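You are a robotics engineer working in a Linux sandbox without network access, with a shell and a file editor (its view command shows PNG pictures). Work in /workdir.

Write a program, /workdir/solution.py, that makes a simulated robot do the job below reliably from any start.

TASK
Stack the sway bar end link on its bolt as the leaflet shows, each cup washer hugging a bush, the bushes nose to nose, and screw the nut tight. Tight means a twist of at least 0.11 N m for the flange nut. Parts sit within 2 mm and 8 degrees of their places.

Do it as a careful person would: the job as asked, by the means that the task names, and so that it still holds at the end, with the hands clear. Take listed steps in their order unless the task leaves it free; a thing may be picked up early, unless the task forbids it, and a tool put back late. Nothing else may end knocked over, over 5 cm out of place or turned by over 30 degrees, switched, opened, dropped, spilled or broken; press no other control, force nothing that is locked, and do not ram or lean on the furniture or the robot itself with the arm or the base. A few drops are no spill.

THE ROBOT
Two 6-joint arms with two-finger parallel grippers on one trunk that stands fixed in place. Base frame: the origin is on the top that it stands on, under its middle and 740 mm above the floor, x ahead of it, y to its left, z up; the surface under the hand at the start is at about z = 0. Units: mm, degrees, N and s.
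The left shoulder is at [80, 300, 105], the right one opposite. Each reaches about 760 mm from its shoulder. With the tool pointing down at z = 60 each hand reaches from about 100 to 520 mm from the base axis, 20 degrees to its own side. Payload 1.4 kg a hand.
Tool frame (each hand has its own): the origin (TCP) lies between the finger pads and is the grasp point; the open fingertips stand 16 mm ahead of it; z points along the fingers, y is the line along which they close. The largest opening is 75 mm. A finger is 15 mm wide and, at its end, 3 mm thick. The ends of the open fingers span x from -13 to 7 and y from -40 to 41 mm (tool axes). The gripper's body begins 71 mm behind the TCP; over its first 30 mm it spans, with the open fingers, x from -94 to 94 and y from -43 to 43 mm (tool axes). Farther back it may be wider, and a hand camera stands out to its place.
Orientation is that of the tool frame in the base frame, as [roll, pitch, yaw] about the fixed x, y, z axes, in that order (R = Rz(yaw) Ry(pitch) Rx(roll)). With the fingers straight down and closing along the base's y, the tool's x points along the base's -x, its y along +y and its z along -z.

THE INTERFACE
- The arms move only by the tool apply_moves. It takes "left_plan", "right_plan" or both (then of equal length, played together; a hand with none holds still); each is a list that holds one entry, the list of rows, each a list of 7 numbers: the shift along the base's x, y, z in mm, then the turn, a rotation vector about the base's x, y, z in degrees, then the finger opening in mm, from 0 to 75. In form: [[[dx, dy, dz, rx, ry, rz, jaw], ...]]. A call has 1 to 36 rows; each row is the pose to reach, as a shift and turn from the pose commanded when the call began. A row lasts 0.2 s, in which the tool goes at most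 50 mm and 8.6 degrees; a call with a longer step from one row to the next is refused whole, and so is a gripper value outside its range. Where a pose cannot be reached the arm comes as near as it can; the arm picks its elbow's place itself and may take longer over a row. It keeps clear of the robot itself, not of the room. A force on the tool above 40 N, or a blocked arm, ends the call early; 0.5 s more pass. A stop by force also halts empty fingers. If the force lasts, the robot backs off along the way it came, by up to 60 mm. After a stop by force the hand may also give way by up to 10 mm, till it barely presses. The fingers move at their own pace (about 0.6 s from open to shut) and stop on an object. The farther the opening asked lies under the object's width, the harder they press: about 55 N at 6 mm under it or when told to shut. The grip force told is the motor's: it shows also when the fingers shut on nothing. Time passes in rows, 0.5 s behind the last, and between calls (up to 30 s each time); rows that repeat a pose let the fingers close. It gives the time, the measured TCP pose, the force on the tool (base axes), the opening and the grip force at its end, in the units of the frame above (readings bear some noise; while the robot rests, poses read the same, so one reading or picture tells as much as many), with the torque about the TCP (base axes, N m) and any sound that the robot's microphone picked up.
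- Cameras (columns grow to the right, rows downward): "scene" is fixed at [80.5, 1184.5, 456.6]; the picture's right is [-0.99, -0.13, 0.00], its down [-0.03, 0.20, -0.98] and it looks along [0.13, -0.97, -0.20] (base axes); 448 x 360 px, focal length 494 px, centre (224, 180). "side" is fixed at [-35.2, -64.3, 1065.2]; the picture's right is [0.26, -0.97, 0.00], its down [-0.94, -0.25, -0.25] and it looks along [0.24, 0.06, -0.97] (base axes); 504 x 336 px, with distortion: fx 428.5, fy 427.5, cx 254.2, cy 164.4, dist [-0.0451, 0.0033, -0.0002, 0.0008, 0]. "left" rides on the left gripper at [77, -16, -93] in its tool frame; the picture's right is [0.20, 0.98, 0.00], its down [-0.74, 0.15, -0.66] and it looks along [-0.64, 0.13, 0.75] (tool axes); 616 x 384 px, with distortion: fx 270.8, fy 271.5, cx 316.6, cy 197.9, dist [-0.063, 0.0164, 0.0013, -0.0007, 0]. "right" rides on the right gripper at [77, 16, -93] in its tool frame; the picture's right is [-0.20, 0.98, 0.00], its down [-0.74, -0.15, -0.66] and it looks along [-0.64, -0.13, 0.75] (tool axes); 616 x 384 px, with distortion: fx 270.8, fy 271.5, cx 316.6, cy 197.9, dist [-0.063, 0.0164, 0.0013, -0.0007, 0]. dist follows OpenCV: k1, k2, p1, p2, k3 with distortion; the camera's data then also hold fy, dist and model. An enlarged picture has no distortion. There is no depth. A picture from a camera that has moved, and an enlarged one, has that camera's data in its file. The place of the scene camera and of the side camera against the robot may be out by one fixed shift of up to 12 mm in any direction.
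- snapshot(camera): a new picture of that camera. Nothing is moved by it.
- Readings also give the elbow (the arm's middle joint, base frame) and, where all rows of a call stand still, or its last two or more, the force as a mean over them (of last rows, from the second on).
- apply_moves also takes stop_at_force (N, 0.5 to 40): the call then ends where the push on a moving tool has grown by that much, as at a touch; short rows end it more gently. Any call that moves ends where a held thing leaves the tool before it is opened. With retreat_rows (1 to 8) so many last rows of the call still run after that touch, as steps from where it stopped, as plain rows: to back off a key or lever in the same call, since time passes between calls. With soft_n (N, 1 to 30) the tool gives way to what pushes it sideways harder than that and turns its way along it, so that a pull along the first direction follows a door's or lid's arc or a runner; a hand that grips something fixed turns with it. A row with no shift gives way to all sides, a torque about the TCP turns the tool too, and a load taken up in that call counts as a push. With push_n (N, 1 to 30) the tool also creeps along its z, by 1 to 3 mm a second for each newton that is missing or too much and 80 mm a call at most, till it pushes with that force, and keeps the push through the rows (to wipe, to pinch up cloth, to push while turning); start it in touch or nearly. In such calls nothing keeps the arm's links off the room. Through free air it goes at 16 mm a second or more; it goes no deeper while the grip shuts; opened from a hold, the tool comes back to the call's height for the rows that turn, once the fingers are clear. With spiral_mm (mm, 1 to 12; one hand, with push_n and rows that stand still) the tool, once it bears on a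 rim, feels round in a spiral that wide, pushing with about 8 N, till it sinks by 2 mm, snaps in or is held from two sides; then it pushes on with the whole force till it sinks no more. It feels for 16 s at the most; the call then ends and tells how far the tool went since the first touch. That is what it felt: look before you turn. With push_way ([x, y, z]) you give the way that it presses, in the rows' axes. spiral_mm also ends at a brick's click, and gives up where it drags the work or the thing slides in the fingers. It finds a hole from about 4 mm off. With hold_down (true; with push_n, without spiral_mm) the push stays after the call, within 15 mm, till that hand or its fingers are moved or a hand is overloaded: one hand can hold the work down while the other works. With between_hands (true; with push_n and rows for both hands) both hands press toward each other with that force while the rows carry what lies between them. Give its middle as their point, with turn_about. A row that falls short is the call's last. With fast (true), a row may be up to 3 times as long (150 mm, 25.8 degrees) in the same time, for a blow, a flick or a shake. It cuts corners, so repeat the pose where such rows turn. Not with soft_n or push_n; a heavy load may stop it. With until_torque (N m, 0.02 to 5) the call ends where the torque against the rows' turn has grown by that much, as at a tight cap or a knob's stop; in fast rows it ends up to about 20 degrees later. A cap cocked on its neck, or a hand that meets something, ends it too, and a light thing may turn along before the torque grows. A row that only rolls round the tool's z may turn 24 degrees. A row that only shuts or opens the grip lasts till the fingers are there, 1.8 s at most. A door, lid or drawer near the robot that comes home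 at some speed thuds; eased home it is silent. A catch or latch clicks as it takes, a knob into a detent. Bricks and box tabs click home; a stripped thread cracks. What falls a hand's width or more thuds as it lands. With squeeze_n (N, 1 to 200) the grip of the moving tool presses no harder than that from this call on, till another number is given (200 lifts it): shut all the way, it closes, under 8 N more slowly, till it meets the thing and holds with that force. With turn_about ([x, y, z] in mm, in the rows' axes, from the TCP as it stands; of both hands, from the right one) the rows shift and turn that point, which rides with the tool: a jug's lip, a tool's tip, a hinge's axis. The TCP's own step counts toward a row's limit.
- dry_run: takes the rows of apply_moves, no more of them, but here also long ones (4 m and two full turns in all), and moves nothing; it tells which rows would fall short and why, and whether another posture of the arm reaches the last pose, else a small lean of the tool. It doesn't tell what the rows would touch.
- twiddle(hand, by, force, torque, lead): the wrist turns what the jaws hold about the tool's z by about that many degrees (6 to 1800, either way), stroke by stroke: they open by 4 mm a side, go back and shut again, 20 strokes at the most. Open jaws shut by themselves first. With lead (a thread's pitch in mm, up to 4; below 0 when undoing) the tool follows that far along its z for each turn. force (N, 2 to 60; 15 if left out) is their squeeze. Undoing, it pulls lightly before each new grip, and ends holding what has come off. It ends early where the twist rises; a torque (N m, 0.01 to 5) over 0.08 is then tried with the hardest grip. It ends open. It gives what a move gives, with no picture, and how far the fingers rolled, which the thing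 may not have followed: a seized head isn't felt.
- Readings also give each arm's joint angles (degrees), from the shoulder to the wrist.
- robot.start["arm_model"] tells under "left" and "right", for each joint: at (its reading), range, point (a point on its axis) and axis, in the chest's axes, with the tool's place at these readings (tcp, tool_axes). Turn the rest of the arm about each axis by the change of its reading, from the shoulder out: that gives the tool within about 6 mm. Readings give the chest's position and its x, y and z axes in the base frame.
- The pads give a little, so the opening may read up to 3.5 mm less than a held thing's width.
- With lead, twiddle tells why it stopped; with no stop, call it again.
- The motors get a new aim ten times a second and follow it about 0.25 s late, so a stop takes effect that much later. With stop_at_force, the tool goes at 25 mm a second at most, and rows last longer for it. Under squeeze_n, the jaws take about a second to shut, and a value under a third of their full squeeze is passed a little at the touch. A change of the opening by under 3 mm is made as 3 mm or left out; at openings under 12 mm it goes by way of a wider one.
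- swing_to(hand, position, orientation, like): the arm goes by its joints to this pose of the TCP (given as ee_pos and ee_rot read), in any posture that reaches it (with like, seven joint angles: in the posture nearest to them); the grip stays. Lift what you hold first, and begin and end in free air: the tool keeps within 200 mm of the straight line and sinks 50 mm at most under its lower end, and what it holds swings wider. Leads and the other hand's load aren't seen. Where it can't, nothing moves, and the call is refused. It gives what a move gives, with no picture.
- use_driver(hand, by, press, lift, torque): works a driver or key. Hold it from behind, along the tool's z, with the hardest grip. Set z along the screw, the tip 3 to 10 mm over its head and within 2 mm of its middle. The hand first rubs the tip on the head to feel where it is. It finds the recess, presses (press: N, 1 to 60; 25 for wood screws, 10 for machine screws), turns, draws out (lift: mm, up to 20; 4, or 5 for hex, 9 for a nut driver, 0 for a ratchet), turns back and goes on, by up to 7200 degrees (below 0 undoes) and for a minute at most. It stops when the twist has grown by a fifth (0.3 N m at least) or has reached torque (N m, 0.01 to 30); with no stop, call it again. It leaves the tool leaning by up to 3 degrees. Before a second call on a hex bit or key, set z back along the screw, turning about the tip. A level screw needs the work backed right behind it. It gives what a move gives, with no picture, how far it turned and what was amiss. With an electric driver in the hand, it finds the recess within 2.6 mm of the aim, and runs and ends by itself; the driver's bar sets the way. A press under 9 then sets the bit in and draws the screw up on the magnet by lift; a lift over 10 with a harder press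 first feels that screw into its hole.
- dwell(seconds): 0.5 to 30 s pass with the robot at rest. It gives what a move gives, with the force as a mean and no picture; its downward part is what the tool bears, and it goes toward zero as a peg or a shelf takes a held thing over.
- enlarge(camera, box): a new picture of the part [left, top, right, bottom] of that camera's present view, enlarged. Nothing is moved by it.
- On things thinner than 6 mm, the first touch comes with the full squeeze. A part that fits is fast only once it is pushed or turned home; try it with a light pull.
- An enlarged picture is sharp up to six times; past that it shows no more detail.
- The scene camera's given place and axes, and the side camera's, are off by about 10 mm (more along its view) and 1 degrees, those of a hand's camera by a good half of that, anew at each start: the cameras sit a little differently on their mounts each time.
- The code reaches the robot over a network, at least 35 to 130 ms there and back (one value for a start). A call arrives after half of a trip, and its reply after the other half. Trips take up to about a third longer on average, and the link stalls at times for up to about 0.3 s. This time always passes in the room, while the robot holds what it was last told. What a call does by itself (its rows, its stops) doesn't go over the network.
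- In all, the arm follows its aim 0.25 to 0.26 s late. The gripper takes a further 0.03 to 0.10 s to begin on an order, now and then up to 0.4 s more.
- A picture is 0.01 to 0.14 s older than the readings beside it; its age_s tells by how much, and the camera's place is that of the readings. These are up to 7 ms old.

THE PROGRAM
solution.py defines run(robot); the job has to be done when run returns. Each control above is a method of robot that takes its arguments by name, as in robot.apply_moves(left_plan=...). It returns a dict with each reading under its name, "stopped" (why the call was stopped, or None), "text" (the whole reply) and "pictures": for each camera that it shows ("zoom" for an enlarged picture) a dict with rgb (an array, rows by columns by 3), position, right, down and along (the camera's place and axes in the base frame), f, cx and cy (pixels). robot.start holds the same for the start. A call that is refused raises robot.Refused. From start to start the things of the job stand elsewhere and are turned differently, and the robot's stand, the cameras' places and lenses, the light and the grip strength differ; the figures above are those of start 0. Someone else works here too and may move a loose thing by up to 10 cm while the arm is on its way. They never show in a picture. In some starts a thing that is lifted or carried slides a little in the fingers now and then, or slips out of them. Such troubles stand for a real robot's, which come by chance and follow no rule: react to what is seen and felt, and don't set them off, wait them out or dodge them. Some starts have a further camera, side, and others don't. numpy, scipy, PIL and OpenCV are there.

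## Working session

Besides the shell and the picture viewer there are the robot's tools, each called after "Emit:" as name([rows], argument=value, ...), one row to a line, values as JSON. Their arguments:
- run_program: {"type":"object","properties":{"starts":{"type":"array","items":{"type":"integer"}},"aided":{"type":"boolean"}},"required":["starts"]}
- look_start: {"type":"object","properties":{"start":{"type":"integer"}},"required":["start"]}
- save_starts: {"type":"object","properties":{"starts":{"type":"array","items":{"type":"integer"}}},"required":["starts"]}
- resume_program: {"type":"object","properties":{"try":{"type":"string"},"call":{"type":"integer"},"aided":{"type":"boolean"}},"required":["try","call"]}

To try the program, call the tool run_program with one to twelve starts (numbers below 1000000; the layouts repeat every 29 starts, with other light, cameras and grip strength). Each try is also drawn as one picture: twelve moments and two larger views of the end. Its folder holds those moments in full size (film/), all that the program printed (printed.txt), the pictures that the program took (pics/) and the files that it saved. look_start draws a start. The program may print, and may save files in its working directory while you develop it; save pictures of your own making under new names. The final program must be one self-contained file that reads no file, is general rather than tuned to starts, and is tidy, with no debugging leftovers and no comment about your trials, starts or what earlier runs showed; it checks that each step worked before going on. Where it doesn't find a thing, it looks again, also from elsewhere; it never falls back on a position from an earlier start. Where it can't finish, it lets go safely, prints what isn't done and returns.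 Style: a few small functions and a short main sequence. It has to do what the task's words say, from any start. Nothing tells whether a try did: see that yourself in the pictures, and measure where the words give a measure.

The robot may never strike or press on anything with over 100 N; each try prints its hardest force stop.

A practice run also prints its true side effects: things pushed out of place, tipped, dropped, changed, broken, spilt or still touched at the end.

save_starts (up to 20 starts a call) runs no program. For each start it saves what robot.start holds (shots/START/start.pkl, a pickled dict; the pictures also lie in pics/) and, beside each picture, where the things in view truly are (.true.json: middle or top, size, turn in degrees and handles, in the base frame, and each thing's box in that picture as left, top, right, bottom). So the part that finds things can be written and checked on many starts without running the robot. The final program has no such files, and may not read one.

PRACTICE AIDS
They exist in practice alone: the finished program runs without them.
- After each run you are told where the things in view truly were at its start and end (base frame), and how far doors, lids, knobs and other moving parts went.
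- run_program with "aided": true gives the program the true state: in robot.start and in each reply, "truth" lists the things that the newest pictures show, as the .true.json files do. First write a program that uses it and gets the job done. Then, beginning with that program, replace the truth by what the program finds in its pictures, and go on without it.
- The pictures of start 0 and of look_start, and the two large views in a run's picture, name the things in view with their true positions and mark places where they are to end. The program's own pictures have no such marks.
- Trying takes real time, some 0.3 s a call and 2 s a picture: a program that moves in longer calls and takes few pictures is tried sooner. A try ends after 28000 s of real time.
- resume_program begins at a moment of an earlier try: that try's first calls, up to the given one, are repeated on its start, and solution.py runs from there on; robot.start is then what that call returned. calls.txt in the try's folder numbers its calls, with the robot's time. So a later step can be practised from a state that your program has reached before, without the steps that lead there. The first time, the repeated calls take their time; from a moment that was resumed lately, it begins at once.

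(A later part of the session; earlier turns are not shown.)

```bash
cd /workdir; cat src/h_fetch.py src/i_stack.py
```

```text
# ---------------------------------------------------------------- fetching a part

# How a part may have tipped between the pads, about the tool's axes.
TIPS = np.array([[0, 0, 0], [0, 7, 0], [0, -7, 0], [0, 14, 0], [0, -14, 0], [8, 0, 0], [-8, 0, 0]])


def hidden_by(*arms):
    """Close-set balls that fill the arms' fingers."""
    z = np.arange(14.5, -40, -2.5)
    radius, low, high = [np.interp(-z, [-14.5, -6, 4, 15, 29, 48], values) for values in (
        (1.5, 2.7, 4, 5.5, 7, 11), (-4, -10, -18, -28, -43, -86), (4.5, 3.5, 2, 1, -1, -5))]
    balls = [arm.pose[0] + np.c_[x, side * (arm.width / 2 + radius), z] @ arm.pose[1].T
             for arm in arms for x in np.linspace(low, high, 6) for side in (-1, 1)]
    return np.vstack(balls), np.tile(radius + 1.2, len(balls))


def spot(view, part, span, hidden=None, stiff=(0, .03)):
    """The part as the view shows it, up to span from where it was expected."""
    _, centre, R = slide(view, part.shape, part.centre, part.R, span)
    score, share, centre, R = refine(view, part.shape, centre, R, stiff=stiff, hidden=hidden)
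    return Part(part.kind, centre, R, score, share)


def grip_part(bench, grasp):
    """Look at the part from close by and grip it; if the fingers miss it, once more."""
    arm, part = grasp.arm, grasp.part
    arm.grip(grasp.jaw)
    bench.travel(arm, arm.chain.solve(*grasp.pose(40))[0])
    for _ in range(2):
        view = arm.picture(part.centre, 110)
        seen = spot(view, part, 10, hidden_by(*bench.arms))
        keep('before', view, seen, was=part.centre)  # D
        if seen.share < .42 or angle(seen.R[:, 2], part.R[:, 2]) > 20:
            raise Trouble(f'the {part.kind} is not where it was')
        part.centre, part.R = seen.centre, seen.R if part.shape is NUT else swing(part.R[:, 2], seen.R[:, 2]) @ part.R
        arm.settle(*grasp.pose(22))
        arm.line(*grasp.pose())
        arm.make_up()
        note('made up', arm.pose[0] - grasp.pose()[0], arm.reply[arm.side + '_ft_force'])  # D
        arm.grip(0)
        note('gripped', arm.width, arm.reply[arm.side + '_grasp_force'], arm.pose[0] - grasp.pose()[0], arm.reply[arm.side + '_ft_force'])  # D
        if -5 < arm.width - grasp.width < 3:
            p, R = arm.pose
            arm.held = Part(part.kind, (part.centre - p) @ R * [1, 0, 1], R.T @ part.R)
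            return
        arm.grip(grasp.jaw)
        arm.line(*grasp.pose(40), 6)
    raise Trouble(f'the fingers did not get hold of the {part.kind}')


def pick(bench, grasp):
    grip_part(bench, grasp)
    bench.parts.remove(grasp.part)
    if grasp.part.shape is WASHER and grasp.part.centre[2] > 19:
        bench.fixed.append(post(grasp.part.centre, 8, 30))
    p, R = grasp.pose()
    grasp.arm.line(p + 40 * UP, R, 8)


def in_hand(arm, views):
    """See how the fingers hold the part; the first view is the hand's own. Returns the part as each view shows it."""
    (p, R), held, hidden = arm.pose, arm.held, hidden_by(arm)
    for span, tips in ((6, TIPS), (14, 2.5 * TIPS)):
        fits = [spot(views[0], Part(held.kind, p + R @ held.centre, R @ tip @ held.R), span, hidden) for tip in turn(tips)]
        fits = [[part] + [spot(view, part, 5, hidden, (20, 20)) for view in views[1:]] for part in fits]
        parts = max(fits, key=lambda fit: sum(max(part.score, -20) for part in fit))
        for tag, view, part in zip(('held', 'beside'), views, parts): keep(tag, view, part, tool=arm.pose, width=arm.width)  # D
        if parts[0].share > .46:
            arm.held = Part(held.kind, (parts[0].centre - p) @ R, R.T @ parts[0].R)
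            return parts
    raise Trouble(f'the {held.kind} does not sit well in the fingers')


def hand_over(bench, grasp):
    """Pass the held part to the other hand, which takes it from its other end. Returns that grasp."""
    giver, taker, way = grasp.arm, grasp.arm.other, -grasp.way
    part, = in_hand(giver, [giver.picture(giver.held_at)])
    lean_costs, yaws = at_bolt(bench, taker, part.shape)
    cost, k, width, p, R = holds(part.shape, way, lean_costs)
    at, turned = giver.held.centre + p @ giver.held.R.T, giver.held.R @ R
    giving, taking = hand_balls(giver.width + 4), hand_balls(2 * part.shape.radius + 12)
    gaps = [(distance.cdist(a + taking[:, :3] @ T.T, giving[:, :3]) - taking[:, 3:] - giving[:, 3]).min() for a, T in zip(at, turned)]
    i = np.argmin(cost + np.maximum(0, 8 - np.array(gaps)))
    note('hand over', cost[i], gaps[i], LEANS[k[i]], at[i], turned[i])  # D

    def meeting(q, thorough):
        place, T = giver.chain.pose(q)
        qs, reached = taker.chain.solve(np.array([place + T @ (at[i] - back * turned[i][:, 2]) for back in (0, 40)]), T @ turned[i])
        cost = ease(taker, qs, reached).sum(0) + ease(giver, q, True) + ease(giver, *giver.chain.solve(place - 60 * T[..., 2], T, q))
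        cost = np.minimum(cost, 30) + norm(place - [280, 0, 300], axis=1) / 100
        return cost + np.maximum(0, 35 - bench.gap(taker, qs).min(0)) / 3 if thorough else cost

    bench.travel(taker, HOME)
    q, cost = bench.choose(giver, meeting)
    note('meeting', q, cost)  # D
    if gaps[i] < 1 or cost > 15:
        raise Trouble(f'no way to pass the {part.kind} from hand to hand')
    bench.travel(giver, q)
    place, T = giver.pose
    part.centre, part.R = place + T @ giver.held.centre, T @ giver.held.R
    grasp = Grasp(taker, part, way, p[i], R[i], width[i], width[i] + 14, yaws[k[i]])
    grip_part(bench, grasp)
    giver.let_go(giver.width + 12)
    bench.travel(giver, HOME)
    return grasp


def put_down(bench, arm):
    """Lay what the fingers hold on a free part of the table, upright if that can be. Returns the place."""
    places, held = GRID[::5, ::5].reshape(-1, 3), arm.held
    toward = (places - arm.chain.points[0])[:, :2]
    room = np.min([block.gap(places + 5 * UP) for block in bench.blocks() if block is not TABLE], 0)
    cost = np.abs(norm(toward, axis=1) - 300) / 2 + norm(places - arm.pose[0], axis=1) / 10 - np.minimum(room, 110)
    i = np.argsort(cost)[:300]
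    R = leaning(np.degrees(np.arctan2(toward[i, 1], toward[i, 0])), min(angle(abs(held.R[:, 2]), UP), 45) if held else 20)
    places = places[i] + max(18, held.shape.depth(R[0] @ held.R) - (R[0] @ held.centre)[2] if held else 0) * UP
    qs, reached = arm.chain.solve(np.array([places, places + 55 * UP]), R)
    best = np.argmin(cost[i] + 50 * ease(arm, qs, reached & (bench.gap(arm, qs, OPEN, [TABLE]) > 15)).sum(0))
    note('put down', places[best], room[i[best]])  # D
    stand_by(bench, arm, np.linspace(qs[0, best], arm.goal, 4))
    bench.travel(arm, qs[1, best])
    arm.line(places[best], R[best], 4, stop_at_force=8)
    arm.held = None
    arm.grip(arm.width + 7)
    arm.let_go(OPEN)
    return places[best] * [1, 1, 0]


def fetch(bench, kind, way):
    """Take a part of this kind and hold it above the bolt, the other hand looking on. Returns the grasp.

    Where no hand can take it straight there, it is passed from hand to hand. The small nut is rather moved into the open.
    """
    ways = (1, -1) if kind == 'tube' else (way,)
    direct = choose_grasp(bench, kind, ways, True)
    if not direct and kind == 'nut' and (grasp := choose_grasp(bench, kind, ways, False)):
        pick(bench, grasp)
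        bench.identify(put_down(bench, grasp.arm) + NUT.half * UP, [kind])
        direct = choose_grasp(bench, kind, ways, True)
    grasp = direct or choose_grasp(bench, kind, (-1,) if kind == 'nut' else (1, -1), False)
    if not grasp:
        raise Trouble(f'no {kind} lies where a hand can take it')
    pick(bench, grasp)
    if not direct:
        grasp = hand_over(bench, grasp)
        if grasp.way not in ways:
            grasp = hand_over(bench, grasp)
    over = grasp.over(bench.tip + 28 * UP)
    bench.travel(grasp.arm, over)
    stand_by(bench, grasp.arm, [over, grasp.over(bench.tip - min(CARRY, bench.tip[2] - bench.top) * UP)], grasp.over(bench.tip))
    return grasp


# ---------------------------------------------------------------- stacking

def uprighted(arm, part, way, shift):
    """The tool's pose that turns the held part upright about its lower end, and shifts it."""
    (p, R), tilt = arm.pose, swing(part.R[:, 2] * way, UP)
    return part.end(way) + shift + tilt @ (p - part.end(way)), tilt @ R


def align(bench, arm, way):
    """Hold the part upright just over the bolt, as both cameras see it. Returns the tool's pose there."""
    part, = in_hand(arm, [arm.picture(arm.held_at)])
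    p, R = uprighted(arm, part, way, bench.tip + HOVER * UP - part.end(way))
    arm.line(p, R, 6)
    for _ in range(5):
        arm.settle(p, R)
        middle, span = bench.tip + (part.shape.half - 5) * UP, 100 + 1.8 * part.shape.half
        views = [camera.picture(middle, span) for camera in (arm, arm.other)]
        part, beside = in_hand(arm, views)
        aside, across = map(np.array, zip(*[bolt_aside(view, bench.tip, bench.tip[2] - bench.top) for view in views]))
        off = np.linalg.solve(across[:, :2], aside + ((bench.tip - [part.end(way), beside.end(way)]) * across).sum(1))
        bench.sightings.append(bench.tip[:2] + np.linalg.solve(across[:, :2], aside))
        bench.tip[:2] = np.median(bench.sightings, 0)
        height = views[0].passing(part.end(way), bench.tip - np.r_[off, 0])[2] - bench.tip[2]
        note('align', off, angle(part.R[:, 2] * way, UP), aside, bench.tip, part.end(way) - bench.tip, height, arm.pose[0] - p)  # D
        p, R = uprighted(arm, part, way, np.r_[off, HOVER - height])
        if norm(off) < 3 and angle(part.R[:, 2] * way, UP) < 2:
            for _ in range(5):
                if norm((arm.pose[0] - p)[:2]) > 1:
                    arm.settle(p, R)
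            note('aligned', arm.pose[0] - p)  # D
            return p, R
    raise Trouble(f'the {part.kind} could not be lined up with the bolt')


def press_on(arm, p, R, short):
    """Down to p. While the part bears on the bolt's end, more than short above it, circle so that it slips on."""
    arm.line(p, R, 1.5)
    note('entered', arm.pose[0] - p, arm.reply[arm.side + '_ft_force'])  # D
    share, middle = np.linspace(0, 1, 33)[1:], p
    circles = turn(1080 * share[:, None] * UP)[..., 0] * np.minimum(1, 2 * np.sin(np.pi * share))[:, None]
    for radius in (2.5, 3.5, 4.5):
        lag = arm.pose[0] - p
        if lag[2] > short and norm(lag[:2]) < 6:
            middle = middle - lag * [1, 1, 0]
            arm.follow(middle + radius * circles, [R] * len(share))
            note('wiggled', radius, arm.pose[0] - p, arm.reply[arm.side + '_ft_force'])  # D


def entered(bench, arm, way, p):
    """Whether the tool has got down to p with the part still upright in it."""
    (at, R), held = arm.pose, arm.held
    if at[2] > p[2] + 5 or norm((at - p)[:2]) > 3.5:
        return False
    view = arm.picture(arm.held_at)
    part = spot(view, Part(held.kind, arm.held_at, R @ held.R), 6, hidden_by(arm))
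    keep('on', view, part); note('on', view.passing(part.end(way), bench.tip) - bench.tip, angle(part.R[:, 2] * way, UP))  # D
    return part.share > .35 and angle(part.R[:, 2] * way, UP) < 7 and view.passing(part.end(way), bench.tip)[2] < bench.tip[2] - 3


def put_on(bench, arm, way):
    """Bring the held part down the bolt, let go and draw back."""
    for _ in range(3):
        p, R = align(bench, arm, way)
        low = p - (HOVER + 10) * UP
        press_on(arm, low, R, 3.5)
        if entered(bench, arm, way, low):
            try:
                arm.line(p - (HOVER + min(CARRY, bench.tip[2] - bench.top - 5)) * UP, R, 3)
                note('carried', arm.pose[0] - arm.chain.pose(arm.goal)[0], arm.reply[arm.side + '_ft_force'], arm.reply[arm.side + '_torque'])  # D
            finally:
                arm.let_go(max(arm.width + 16, 45))
            return
        arm.line(p, R)
    raise Trouble(f'the {arm.held.kind} did not go onto the bolt')


def count_in(bench, kind, way):
    """If such a part is seen lying on top of the stack, it is counted in and the answer is True."""
    low, high = np.sort(KINDS[kind].seats * way)
    part = Part(kind, np.r_[bench.tip[:2], bench.top - low], np.diag([1., way, way]))
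    for slopes in ((15, 35), (2, 12), (38, 45)):
        view = bench.look(part.centre, slopes, 110)
        seen = spot(view, part, 5, stiff=(5, .1))
        keep('seat', view, seen)  # D
        note('seat', view.passing(seen.centre, part.centre) - part.centre, coloured_as(view, kind, seen.body()))  # D
        if (seen.share > (.47 if kind == 'tube' else .38) and coloured_as(view, kind, seen.body()) > .65 and angle(seen.R[:, 2], way * UP) < 8
                and abs(view.passing(seen.centre, part.centre)[2] - part.centre[2]) < 5):
            bench.stack.append(part)
            bench.top = part.centre[2] + high
            return True
    return False


def stack(bench, kind, way):
    grasp = fetch(bench, kind, way)
    put_on(bench, grasp.arm, grasp.way)
    if not count_in(bench, kind, way):
        raise Trouble(f'the {kind} is not seen on the stack')


# ---------------------------------------------------------------- the nut

PITCH, STROKE, TWIST = 1.5, 60., .25


def see_nut(bench, arm, gap):
    """The nut's gap over the top washer, going by a guess, and the level of its middle; None if it is not seen."""
    washer = bench.stack[-1]
    centre = washer.centre + (WASHER.half + gap + NUT.half) * UP
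    view, hidden = arm.picture(centre - 5 * UP), hidden_by(arm)
    nut = max((spot(view, Part('nut', centre, turn(spin * UP)), 5, hidden, (5, .1)) for spin in (0, 20, 40)),
              key=lambda nut: nut.share)
    washer = spot(view, washer, 5, (np.vstack([hidden[0], nut.centre - 3 * UP]), np.r_[hidden[1], 11]), (5, 5))
    level, under = [view.passing(part.centre, bench.tip)[2] for part in (nut, washer)]
    keep('nut', view, nut); keep('under', view, washer); note('nut gap', level - under - 9, level)  # D
    if min(nut.share, washer.share) > .38 and angle(nut.R[:, 2], UP) < 12:
        return level - under - WASHER.half - NUT.half, level


def start_nut(bench):
    """Fetch the nut and set it on the thread's start. Returns the arm, which still grips it."""
    arm = fetch(bench, 'nut', 1).arm
    for _ in range(3):
        p, R = align(bench, arm, 1)
        press_on(arm, p - (HOVER + 8) * UP, R, 3.5)
        seen = see_nut(bench, arm, 9)
        if seen and seen[0] < 11:
            arm.held = None
            return arm
        arm.line(p, R)
    raise Trouble('the nut did not go onto the bolt')


def stroke(arm, axis, by, press=0):
    """Turn the gripped nut clockwise while going down by press. True if it has resisted with the twist.

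    The axis is corrected by how far the bolt has pulled the hand aside.
    """
    (p, R), T = arm.chain.pose(arm.goal), turn(-by * UP)
    p = axis + T @ (p - axis) - press * UP
    if arm.line(p, T @ R, until_torque=TWIST) and by == STROKE:
        axis[:2] += .3 * np.linalg.solve((np.eye(3) - T)[:2, :2], (arm.pose[0] - p)[:2])
    note('stroke', by, arm.pose[0] - p, axis, arm.reply[arm.side + '_ft_force'], arm.reply[arm.side + '_torque'], arm.width)  # D
    return 'torque' in (arm.reply['stopped'] or '')


def screw_down(bench, arm):
    """Turn the nut stroke by stroke until, in one grip, it twice resists the twist, and is seen to sit on the washer."""
    costs, yaws = at_bolt(bench, arm, NUT)
    R, axis, lag = leaning(yaws[costs.argmin()], LEANS[costs.argmin()]), bench.tip.copy(), np.zeros(3)
    gap, level, tight = 9, bench.tip[2] + 2, False
    try:
        stand_by(bench, arm, [arm.chain.solve(holding(axis, T @ R, 12), T @ R)[0] for T in turn([0 * UP, -STROKE * UP])])
        stroke(arm, axis, STROKE)
        for n in range(70):
            arm.grip(32)
            for look in (True, False) if n % 6 == 0 or tight else (False,):
                p = holding(np.r_[axis[:2], level + HOLDS[NUT][0][1]], R, 12)
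                arm.line(p - lag, R)
                if look:
                    gap, level = see_nut(bench, arm, gap) or (gap, level)
            lag += .5 * (arm.pose[0] - p)
            if tight and gap < 1.5:
                return
            arm.grip(0)
            note('regrip', n, arm.width, arm.pose[0] - p, lag)  # D
            if not 13 < arm.width < 24:
                raise Trouble('the fingers do not find the nut on the bolt')
            tight = stroke(arm, axis, STROKE, 1.5) and stroke(arm, axis, 25)
            gap, level = gap - PITCH * STROKE / 360, level - PITCH * STROKE / 360
        raise Trouble('the nut did not get tight')
    finally:
        arm.let_go(40)
```

```bash
cd /workdir; cat src/a_arm.py src/b_view.py src/d_calib.py
```

```text
"""Stack the sway bar end link on its bolt and screw the flange nut tight.

Lengths are in mm and angles in degrees, in the robot's base frame.
"""
import contextlib
import copy

import cv2
import numpy as np
from scipy import linalg, ndimage
from scipy.spatial import distance
from scipy.spatial.transform import Rotation

norm = np.linalg.norm
UP = np.array([0, 0, 1.])
OPEN = 75.


class Trouble(Exception):
    """A step did not work."""


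# ---------------------------------------------------------------- geometry

def unit(v):
    v = np.asarray(v, float)
    return v / np.maximum(norm(v, axis=-1, keepdims=True), 1e-9)


def turn(v):
    """Rotation matrices of rotation vectors."""
    v = np.asarray(v, float)
    return Rotation.from_rotvec(v.reshape(-1, 3), degrees=True).as_matrix().reshape(v.shape + (3,))


def turn_of(R):
    """Rotation vectors of rotation matrices."""
    return Rotation.from_matrix(R.reshape(-1, 3, 3)).as_rotvec(degrees=True).reshape(R.shape[:-1])


def apply(R, v):
    return (R @ np.asarray(v, float)[..., None])[..., 0]


def inverse(R):
    return np.swapaxes(R, -1, -2)


def swing(a, b):
    """The shortest rotation that takes the direction a to the direction b."""
    axis = np.cross(a, b)
    if norm(axis) < 1e-6:
        axis = np.cross(a, np.eye(3)[np.argmin(np.abs(a))])
    return turn(unit(axis) * angle(a, b))


def angle(a, b):
    return np.degrees(np.arccos(np.clip((unit(a) * unit(b)).sum(-1), -1, 1)))


# ---------------------------------------------------------------- the arms

JOINTS = [0, 1, 3, 4, 5, 6]
HOME = np.array([5, -25, 95, 80, 90, 0.])
FRICTION = np.array([.3, .45, .6, .65, .5, .4])
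SHAKE = np.array([1, -1.4, 1, .9, 1.2, 1.2])
BACKLASH = np.array([.18, .04, 0, 0, .06, 0])

# How an arm differs from its model: joint zeros, sag, the camera's shift and turn, the foot's shift and turn.
USUAL_ERROR = np.array([0, .2, .3, 0, 0, 0, 0, -.4, -.1, -.3, -1.2, 0] + [0] * 10 + [-.6, 0])
ERROR_SPREAD = np.array([.6, .6, .8, 2, 2, 3, .01, .3, .5, .3, .6, .4] + [6] * 3 + [.4] * 3 + [10, 4, 4, .25, .45, .1])

# The hand as balls: a finger's as (x, z, radius), the others as (x, y, z, radius), in the tool's axes.
FINGER = np.array([(x, z, radius) for z, radius, across in (
    (14.5, 1.5, (-4, 0, 4.5)), (6, 2.7, (-10, -3, 3.5)), (-4, 4, (-18, -8, 2)), (-15, 5.5, (-28, -14, 1)),
    (-29, 7, (-43, -22, -1)), (-48, 11, (-86, -60, -32, -5))) for x in across])
WRIST = np.array([(x, y, -75, 26) for x in (-80, -48, -16) for y in (-25, 25)] + [
    (72, 0, -112, 38), (25, 0, -120, 28), (-44, 0, -122, 42), (-44, 0, -166, 45)], float)


def hand_balls(jaw):
    (x, z, radius), half = FINGER.T, jaw / 2
    return np.vstack([np.c_[x, side * (half + radius), z, radius] for side in (-1, 1)] + [WRIST])


class Chain:
    """An arm's kinematics, for any number of postures at once."""

    def __init__(self, start, side):
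        model = start['arm_model'][side]
        self.zero = np.array(model['at'])[JOINTS]
        self.limits = np.array(model['range'])[JOINTS].T + np.outer([1, -1], [3, 3, 3, 2, 8, 4])
        self.points = np.array(model['point'])[JOINTS] + start['chest position']
        self.axes = unit(np.array(model['axis'])[JOINTS])
        self.tcp = np.array(model['tcp']) + start['chest position']
        self.tool = turn(turn_of(np.array(model['tool_axes']).T))

    def corrected(self, error):
        new, foot, tilt = copy.copy(self), self.points[0], turn(error[21:24])
        new.zero = self.zero - error[:6]
        new.points, new.tcp = [(p - foot) @ tilt.T + foot + error[18:21] for p in (self.points, self.tcp)]
        new.axes, new.tool = self.axes @ tilt.T, tilt @ self.tool
        return new

    def links(self, q):
        """The tool's place and turn, and each joint's axis and point."""
        turns = turn((q - self.zero)[..., None] * self.axes)
        R, shift, axes, points = np.eye(3), np.zeros(3), [], []
        for j, point in enumerate(self.points):
            shift = apply(R, point - turns[..., j, :, :] @ point) + shift
            R = R @ turns[..., j, :, :]
            axes.append(R @ self.axes[j])
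            points.append(R @ point + shift)
        return R @ self.tcp + shift, R @ self.tool, np.stack(axes, -2), np.stack(points, -2)

    def pose(self, q):
        return self.links(q)[:2]

    def loads(self, q):
        """The weight that each joint bears, about 1 at its most."""
        p, R, axes, points = self.links(q)
        lever = (p + R @ [-30, 0, -120])[..., None, :] - points
        lever[..., :3, :] += points[..., 2:4, :].mean(-2, keepdims=True) - points[..., :3, :]
        lever[..., 1, :] += .7 * (points[..., 2, :] - points[..., 1, :])
        return np.cross(axes, lever)[..., 2] / [300, 600, 400, 100, 100, 100]

    def solve(self, p, R, q=None):
        """The postures for tool poses, and whether each is within the arm's reach."""
        if q is None:
            wrist = p + R @ [-44, 0, -166] - self.points[0]
            q = np.zeros(p.shape[:-1] + (6,)) + [0, 20, 80, 45, 90, 0]
            q[..., 0] = np.degrees(np.arctan2(wrist[..., 1], wrist[..., 0])) * self.axes[0, 2]
        q = np.zeros(p.shape[:-1] + (6,)) + q
        for _ in range(25):
            at, turned, axes, points = self.links(q)
            miss = np.concatenate([p - at, 3 * turn_of(R @ inverse(turned))], -1)
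            if np.abs(miss).max() < .01:
                break
            J = np.concatenate([np.radians(np.cross(axes, at[..., None, :] - points)), 3 * axes], -1)
            step = np.linalg.solve(J @ inverse(J) + .01 * np.eye(6), J @ miss[..., None])[..., 0]
            q = q + step / np.maximum(1, np.abs(step).max(-1, keepdims=True) / 35)
        q = (q + 180) % 360 - 180
        return q, (norm(miss, axis=-1) < .2) & (self.slack(q) > 0)

    def slack(self, q):
        return np.minimum(q - self.limits[0], self.limits[1] - q).min(-1)


class Arm:
    """Moves one arm and takes its pictures. Postures and poses are the true ones, not the motors'."""

    def __init__(self, robot, side):
        self.robot, self.side, self.jaw = robot, side, OPEN
        self.model, self.lens = Chain(robot.start, side), robot.start['pictures'][side]
        self.motors, self.lash, self.lead, self.tint, self.held = self.model.zero, np.zeros(6), np.zeros(6), 0, None
        self.read(robot.start)
        self.aim = p, R = self.model.pose(self.motors)
        view = View(self.lens)
        self.mount = (view.eye - p) @ R, R.T @ view.R
        self.correct(USUAL_ERROR)
        self.goal = self.q

    def correct(self, error):
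        self.error, self.chain = error, self.model.corrected(error)
        self.camera = self.mount[0] + error[12:15], turn(error[15:18]) @ self.mount[1]

    def sag(self, q):
        return self.error[6:12] * self.model.loads(q)

    def friction(self, q):
        """By how much each joint trails its command; the shoulder's grows with its load."""
        return FRICTION * np.r_[1, .55 + abs(self.model.loads(q)[1]), 1, 1, 1, 1]

    @property
    def q(self):
        return self.motors + self.lash + self.sag(self.motors)

    @property
    def pose(self):
        return self.chain.pose(self.q)

    @property
    def held_at(self):
        p, R = self.pose
        return p + R @ self.held.centre

    def eye(self, q):
        p, R = self.chain.pose(q)
        return p + R @ self.camera[0], R @ self.camera[1]

    def balls(self, q, jaw=None):
        """Centres and radii of balls that cover the arm."""
        p, R, _, points = self.chain.links(q)
        hand, share = hand_balls(self.width if jaw is None else jaw), np.linspace(.2, 1, 5)[:, None]
        centres = p[..., None, :] + hand[:, :3] @ inverse(R)
        wrist = [points[..., 3:5, :], (points[..., 3:4, :] + centres[..., -1:, :]) / 2]
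        links = [points[..., j, None, :] * (1 - share) + points[..., j + 1, None, :] * share for j in (1, 2)]
        return np.concatenate([centres] + wrist + links, -2), np.r_[hand[:, 3], 46, 40, [43] * 11]

    def read(self, reply):
        self.reply, self.width = reply, reply[self.side + '_gripper_width']
        R = Rotation.from_euler('xyz', reply[self.side + '_ee_rot'], degrees=True).as_matrix()
        near = np.array(reply[self.side + '_joint angles'])[JOINTS]
        motors = self.model.solve(np.array(reply[self.side + '_ee_pos']), R, near)[0]
        self.motors, self.lash = motors, np.clip(self.lash + self.motors - motors, -BACKLASH, BACKLASH)

    def plan(self, path, jaw):
        """The rows for a path of postures, and the pose that they leave commanded."""
        p, R = self.model.pose(path - self.sag(path - self.sag(path)))
        turns = turn_of(R @ self.aim[1].T)
        for before, row in zip(turns, turns[1:]):
            if norm(row - before) > 180:
                row -= 360 * unit(row)
        return {self.side + '_plan': [np.c_[p - self.aim[0], turns, np.full(len(p), jaw)].tolist()]}, (p[-1], R[-1])

    def reaches(self, path, jaw):
        return 'every row is in reach' in self.robot.dry_run(**self.plan(path, jaw)[0])['text']

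    def rows(self, path):
        """How many rows each step of a path needs."""
        p, R = self.chain.pose(path)
        return np.maximum(norm(np.diff(p, axis=0), axis=1) / 40, norm(turn_of(R[1:] @ inverse(R[:-1])), axis=1) / 7.6) + 1e-9

    def play(self, path, jaw=None, leads=0, **options):
        """Go through the postures, commanding them led by so much. False if the arm was stopped."""
        self.jaw = self.jaw if jaw is None else float(np.clip(jaw, 0, OPEN))
        path, leads = np.broadcast_arrays(path, leads)
        led = np.vstack([self.goal + self.lead, path + leads])
        led = np.vstack([np.linspace(a, b, int(n) + 2)[1:] for a, b, n in zip(led, led[1:], self.rows(led))])
        for piece in np.array_split(led, (len(led) + 35) // 36):
            rows, aim = self.plan(piece, self.jaw)
            try:
                self.read(self.robot.apply_moves(**rows, **options))
            except self.robot.Refused as refusal:
                raise Trouble(f'a move was refused ({refusal})')
            self.aim, self.goal, self.lead = aim, piece[-1] - leads[-1], leads[-1]
            stopped = self.reply['stopped'] or 'approached as far' in self.reply['text']
            if stopped:
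                note('stopped', self.side, self.reply['stopped'], self.q, self.goal)  # D
                self.aim, self.goal, self.lead = self.model.pose(self.motors), self.q, np.zeros(6)
            if self.held and self.width < 11:
                kind, self.held = self.held.kind, None
                raise Trouble(f'the {kind} slipped in the fingers')
            if stopped:
                return False
        return True

    def glide(self, q, jaw=None):
        """Straight in the joints to a posture, easing in and out."""
        share = np.linspace(0, 1, 100)
        rows = np.r_[0, np.cumsum(1.05 * self.rows(self.goal + (q - self.goal) * share[:, None]))]
        steps = np.r_[.5, np.ones(int(rows[-1])), .6, .3, 0, 0, 0]
        share = np.interp(np.cumsum(steps) / steps.sum() * rows[-1], rows, share)
        return self.play(self.goal + (q - self.goal) * share[:, None], jaw)

    def follow(self, p, R, **options):
        """Through close-set tool poses, leading each joint by its friction."""
        path = [self.goal]
        for pose in zip(p, R):
            path.append(self.chain.solve(*pose, path[-1])[0])
            if self.chain.slack(path[-1]) < -4 or np.abs(path[-1] - path[-2]).max() > 25:
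                raise Trouble(f'the {self.side} arm is at the end of its reach')
        path = np.array(path + path[-1:])
        leads, friction = [self.lead], self.friction(self.goal)
        for step in np.diff(path, axis=0):
            leads.append(np.clip(leads[-1] + 3 * step, -friction, friction))
        return self.play(path[1:], leads=leads[1:], **options)

    def line(self, p, R, step=2.5, **options):
        p0, R0 = self.chain.pose(self.goal)
        spin = turn_of(R @ R0.T)
        share = np.linspace(0, 1, int(max(norm(p - p0) / step, norm(spin) / 5)) + 2)[1:, None]
        return self.follow(p0 + share * (p - p0), turn(share * spin) @ R0, **options)

    def make_up(self):
        """Lead the joints further where the tool has stayed behind, and back where it has gone too far."""
        for _ in range(4):
            if norm(self.pose[0] - self.chain.pose(self.goal)[0]) > 1.6:
                behind = np.clip(self.goal - self.q, -.5, .5)
                back = (behind * self.lead < 0) & (np.abs(behind) > .15)
                self.play([self.goal], leads=np.where(back, -.3, 1) * self.lead + behind)

    def settle(self, p, R):
        """To a near tool pose, shaking the joints ever less so that friction leaves them just there."""
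        q = self.chain.solve(p, R, self.goal)[0]
        shake = SHAKE * self.friction(q) * (np.linspace(2.5, .5, 16) * (-1) ** (np.arange(16) // 2))[:, None]
        if self.play(np.vstack([q + shake, [q] * 2])):
            (p, R), (at, turned), self.lash = self.aim, self.model.pose(self.motors), np.zeros(6)
            self.aim = p + .35 * (at - p), turn(.35 * turn_of(turned @ R.T)) @ R

    def grip(self, jaw, **options):
        return self.play([self.goal] * 2, jaw, self.lead, **options)

    def let_go(self, jaw):
        """Open by so much, draw the fingers back from where they are and open wide."""
        self.held = None
        self.grip(jaw)
        p, R = self.chain.pose(self.goal)
        way = p + np.linspace(0, 1, 9)[:, None] * (15 * UP * max(0, -R[2, 2]) - 60 * R[:, 2])
        way = way[self.chain.slack(self.chain.solve(way, R, self.goal)[0]) > -3]
        if len(way):
            self.line(way[-1], R, 8)
        self.grip(OPEN)

    def picture(self, point=None, span=100):
        """The hand camera's whole view, or an enlarged one about span wide around the point."""
        if point is None:
            picture = self.robot.snapshot(camera=self.side)['pictures'][self.side]
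        else:
            eye, R = self.eye(self.q)
            x, lens = (point - eye) @ R, self.lens
            K = np.array([[lens['f'], 0, lens['cx']], [0, lens['fy'], lens['cy']], [0, 0, 1.]])
            middle = cv2.projectPoints(x[None], np.zeros(3), np.zeros(3), K, np.array(lens['dist']))[0].ravel()
            size = np.array(lens['rgb'].shape[1::-1])
            half = size / 2 * np.clip(span * lens['f'] / x[2] / size[0], 1 / 6, .8)
            middle = np.clip(middle, half, size - half)
            box = np.round(np.r_[middle - half, middle + half]).astype(int).tolist()
            picture = self.robot.enlarge(camera=self.side, box=box)['pictures']['zoom']
        view = View(picture)
        R = view.R @ self.mount[1].T
        self.motors = self.model.solve(view.eye - R @ self.mount[0], R, self.motors)[0]
        view.arm, view.motors = self, self.motors + self.lash
        view.eye, view.R = self.eye(self.q)
        view.colours -= self.tint
        return view


# ---------------------------------------------------------------- pictures

class View:
    """A picture without distortion, and where it was taken from."""

    def __init__(self, picture):
        self.K = np.array([[picture['f'], 0, picture['cx'] - .5],
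                           [0, picture.get('fy', picture['f']), picture['cy'] - .5], [0, 0, 1]])
        self.rgb = np.ascontiguousarray(picture['rgb'])
        if 'dist' in picture:
            self.rgb = cv2.undistort(self.rgb, self.K, np.array(picture['dist'], float))
        self.size = np.array(self.rgb.shape[1::-1])
        self.eye = np.array(picture['position'], float)
        self.R = turn(turn_of(np.array([picture['right'], picture['down'], picture['along']]).T))
        r, g, b = np.log(cv2.GaussianBlur(self.rgb.astype(np.float32), (0, 0), 1) + 20).transpose(2, 0, 1)
        self.colours = np.dstack([(r + g + b) / 3, 1.5 * (r - g), .7 * ((r + g) / 2 - b)])

    def project(self, points):
        x = (points - self.eye) @ self.R @ self.K.T
        return x[..., :2] / np.maximum(x[..., 2:], 1)

    def ray(self, pixels):
        return unit(np.concatenate([pixels, np.ones_like(pixels[..., :1])], -1) @ np.linalg.inv(self.K).T @ self.R.T)

    def passing(self, point, foot):
        """Where the line of sight to the point passes the upright line through foot."""
        ray = point - self.eye
        return self.eye + ray * ((foot - self.eye)[:2] @ ray[:2]) / (ray[:2] @ ray[:2])

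    def scale(self, point):
        """Pixels a millimetre."""
        return self.K[0, 0] / max((point - self.eye) @ self.R[:, 2], 50)

    def inside(self, pixels):
        return ((pixels > 4) & (pixels < self.size - 5)).all(-1)


def sample(image, pixels):
    grid = pixels.astype(np.float32).reshape(len(pixels), -1, 2)
    values = cv2.remap(image, grid, None, cv2.INTER_LINEAR, borderMode=cv2.BORDER_REPLICATE)
    return values.reshape(pixels.shape[:-1] + image.shape[2:])


# ---------------------------------------------------------------- learning the arms' errors from their pictures

FINGERTIPS = np.array([[5, -39.3, 16], [5, 39.3, 16]])


def matches(views):
    """Spots that two views both show: the views' numbers and the two lines of sight, in the cameras' axes."""
    sift, marks, found = cv2.SIFT_create(nfeatures=700, contrastThreshold=.02), [], []
    for i, view in enumerate(views):
        keys, looks = sift.detectAndCompute(cv2.cvtColor(view.rgb, cv2.COLOR_RGB2GRAY), None)
        if len(keys) < 15:
            continue
        pixels = np.array([key.pt for key in keys]) - .25
        for j, other_pixels, other_looks in marks:
            alike = cv2.BFMatcher().knnMatch(looks, other_looks, k=2)
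            k, m = np.array([(a.queryIdx, a.trainIdx) for a, b in alike if a.distance < .75 * b.distance], int).reshape(-1, 2).T
            a, b = view.ray(pixels[k]), views[j].ray(other_pixels[m])
            good = np.abs((unit(np.cross(views[j].eye - view.eye, a)) * b).sum(1)) < .2
            good &= norm(pixels[k] - other_pixels[m], axis=1) > 3
            if good.sum() < 15:
                continue
            a, b = a[good] @ view.R, b[good] @ views[j].R
            good = cv2.findEssentialMat(a[:, :2] / a[:, 2:], b[:, :2] / b[:, 2:], np.eye(3), cv2.RANSAC, .99, .003, 200)[1]
            if good is not None and good.sum() >= 13:
                found += [(i, j, a[n], b[n]) for n in np.flatnonzero(good)]
        marks.append((i, pixels, looks))
    if len(found) < 200:
        raise Trouble('the cameras show too little to find their bearings')
    return [np.array(column) for column in zip(*found)]


def fingertips(arm, views):
    """The lines of sight to the open fingers' tips, in the camera's axes."""
    view = copy.copy(views[0])
    view.eye, view.R = arm.mount
    grey, around, tips = np.median([v.colours[..., 0] for v in views], 0), np.dstack(np.mgrid[-55:55:.25, -55:55:.25]), []
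    for tip in FINGERTIPS:
        pixels = view.project(tip) + around
        near, shade = (norm(around, axis=2) < 55) & view.inside(pixels), sample(grey, pixels)
        dark = pixels[near & (shade < np.log(np.exp(np.percentile(shade[near], [2, 70])).mean()))]
        ahead = dark @ unit(view.project(tip) - view.project(tip - [5, -tip[1] / 12, 10]))
        tips.append(dark[ahead > ahead.max() - .8].mean(0))
    return view.ray(np.array(tips)) @ view.R


def calibrate(arms, views):
    """Correct the arms so that the lines of sight to each spot meet. Returns the spots."""
    i, j, a, b = matches(views)
    weight = (1 + np.bincount(i * 100 + j)[i * 100 + j] / 30) ** -.5
    own = [[view for view in views if view.arm is arm] for arm in arms]
    tips = [fingertips(arm, its) for arm, its in zip(arms, own)]

    def misses(errors):
        off = []
        for arm, its, rays, error in zip(arms, own, tips, errors.reshape(2, -1)):
            arm.correct(error)
            motors = np.array([view.motors for view in its])
            for view, eye, R in zip(its, *arm.eye(motors + arm.sag(motors))):
                view.eye, view.R = eye, R
            off.append(np.cross(rays @ arm.camera[1].T, FINGERTIPS - arm.camera[0]))
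        eyes, Rs = np.array([view.eye for view in views]), np.array([view.R for view in views])
        rays, base = np.array([apply(Rs[i], a), apply(Rs[j], b)]), eyes[j] - eyes[i]
        normals = np.cross(unit(base), rays)
        gap = 271 * (normals[0] * rays[1]).sum(1) / np.sqrt((normals ** 2).sum((0, 2)) + 1e-4)
        return np.r_[gap, np.ravel(off)], eyes[i], base, rays

    usual, spring = np.tile(USUAL_ERROR, 2), np.tile(ERROR_SPREAD, 2) ** -2.
    errors = usual
    for scale in (20, 10, 5, 2, 1, .7, .5, .4, .3, .3):
        miss = misses(errors)[0]
        J = np.array([misses(errors + step)[0] - miss for step in .01 * np.eye(len(errors))]) * 100
        weighted = J * np.r_[weight, np.full(12, 2)] ** 2 / (scale ** 2 + miss ** 2)
        errors = errors - np.linalg.solve(weighted @ J.T + np.diag(spring), weighted @ miss + spring * (errors - usual))
    miss, eyes, base, rays = misses(errors)
    note('calibrated', len(i), np.median(np.abs(miss)), miss[-12:], '\n', errors.reshape(2, -1))  # D
    normal = np.cross(*rays)
    good = (np.abs(miss[:-12]) < .6) & (norm(normal, axis=1) > .1)
    return (eyes + rays[0] * ((np.cross(base, rays[1]) * normal).sum(1) / (normal ** 2).sum(1))[:, None])[good]
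```

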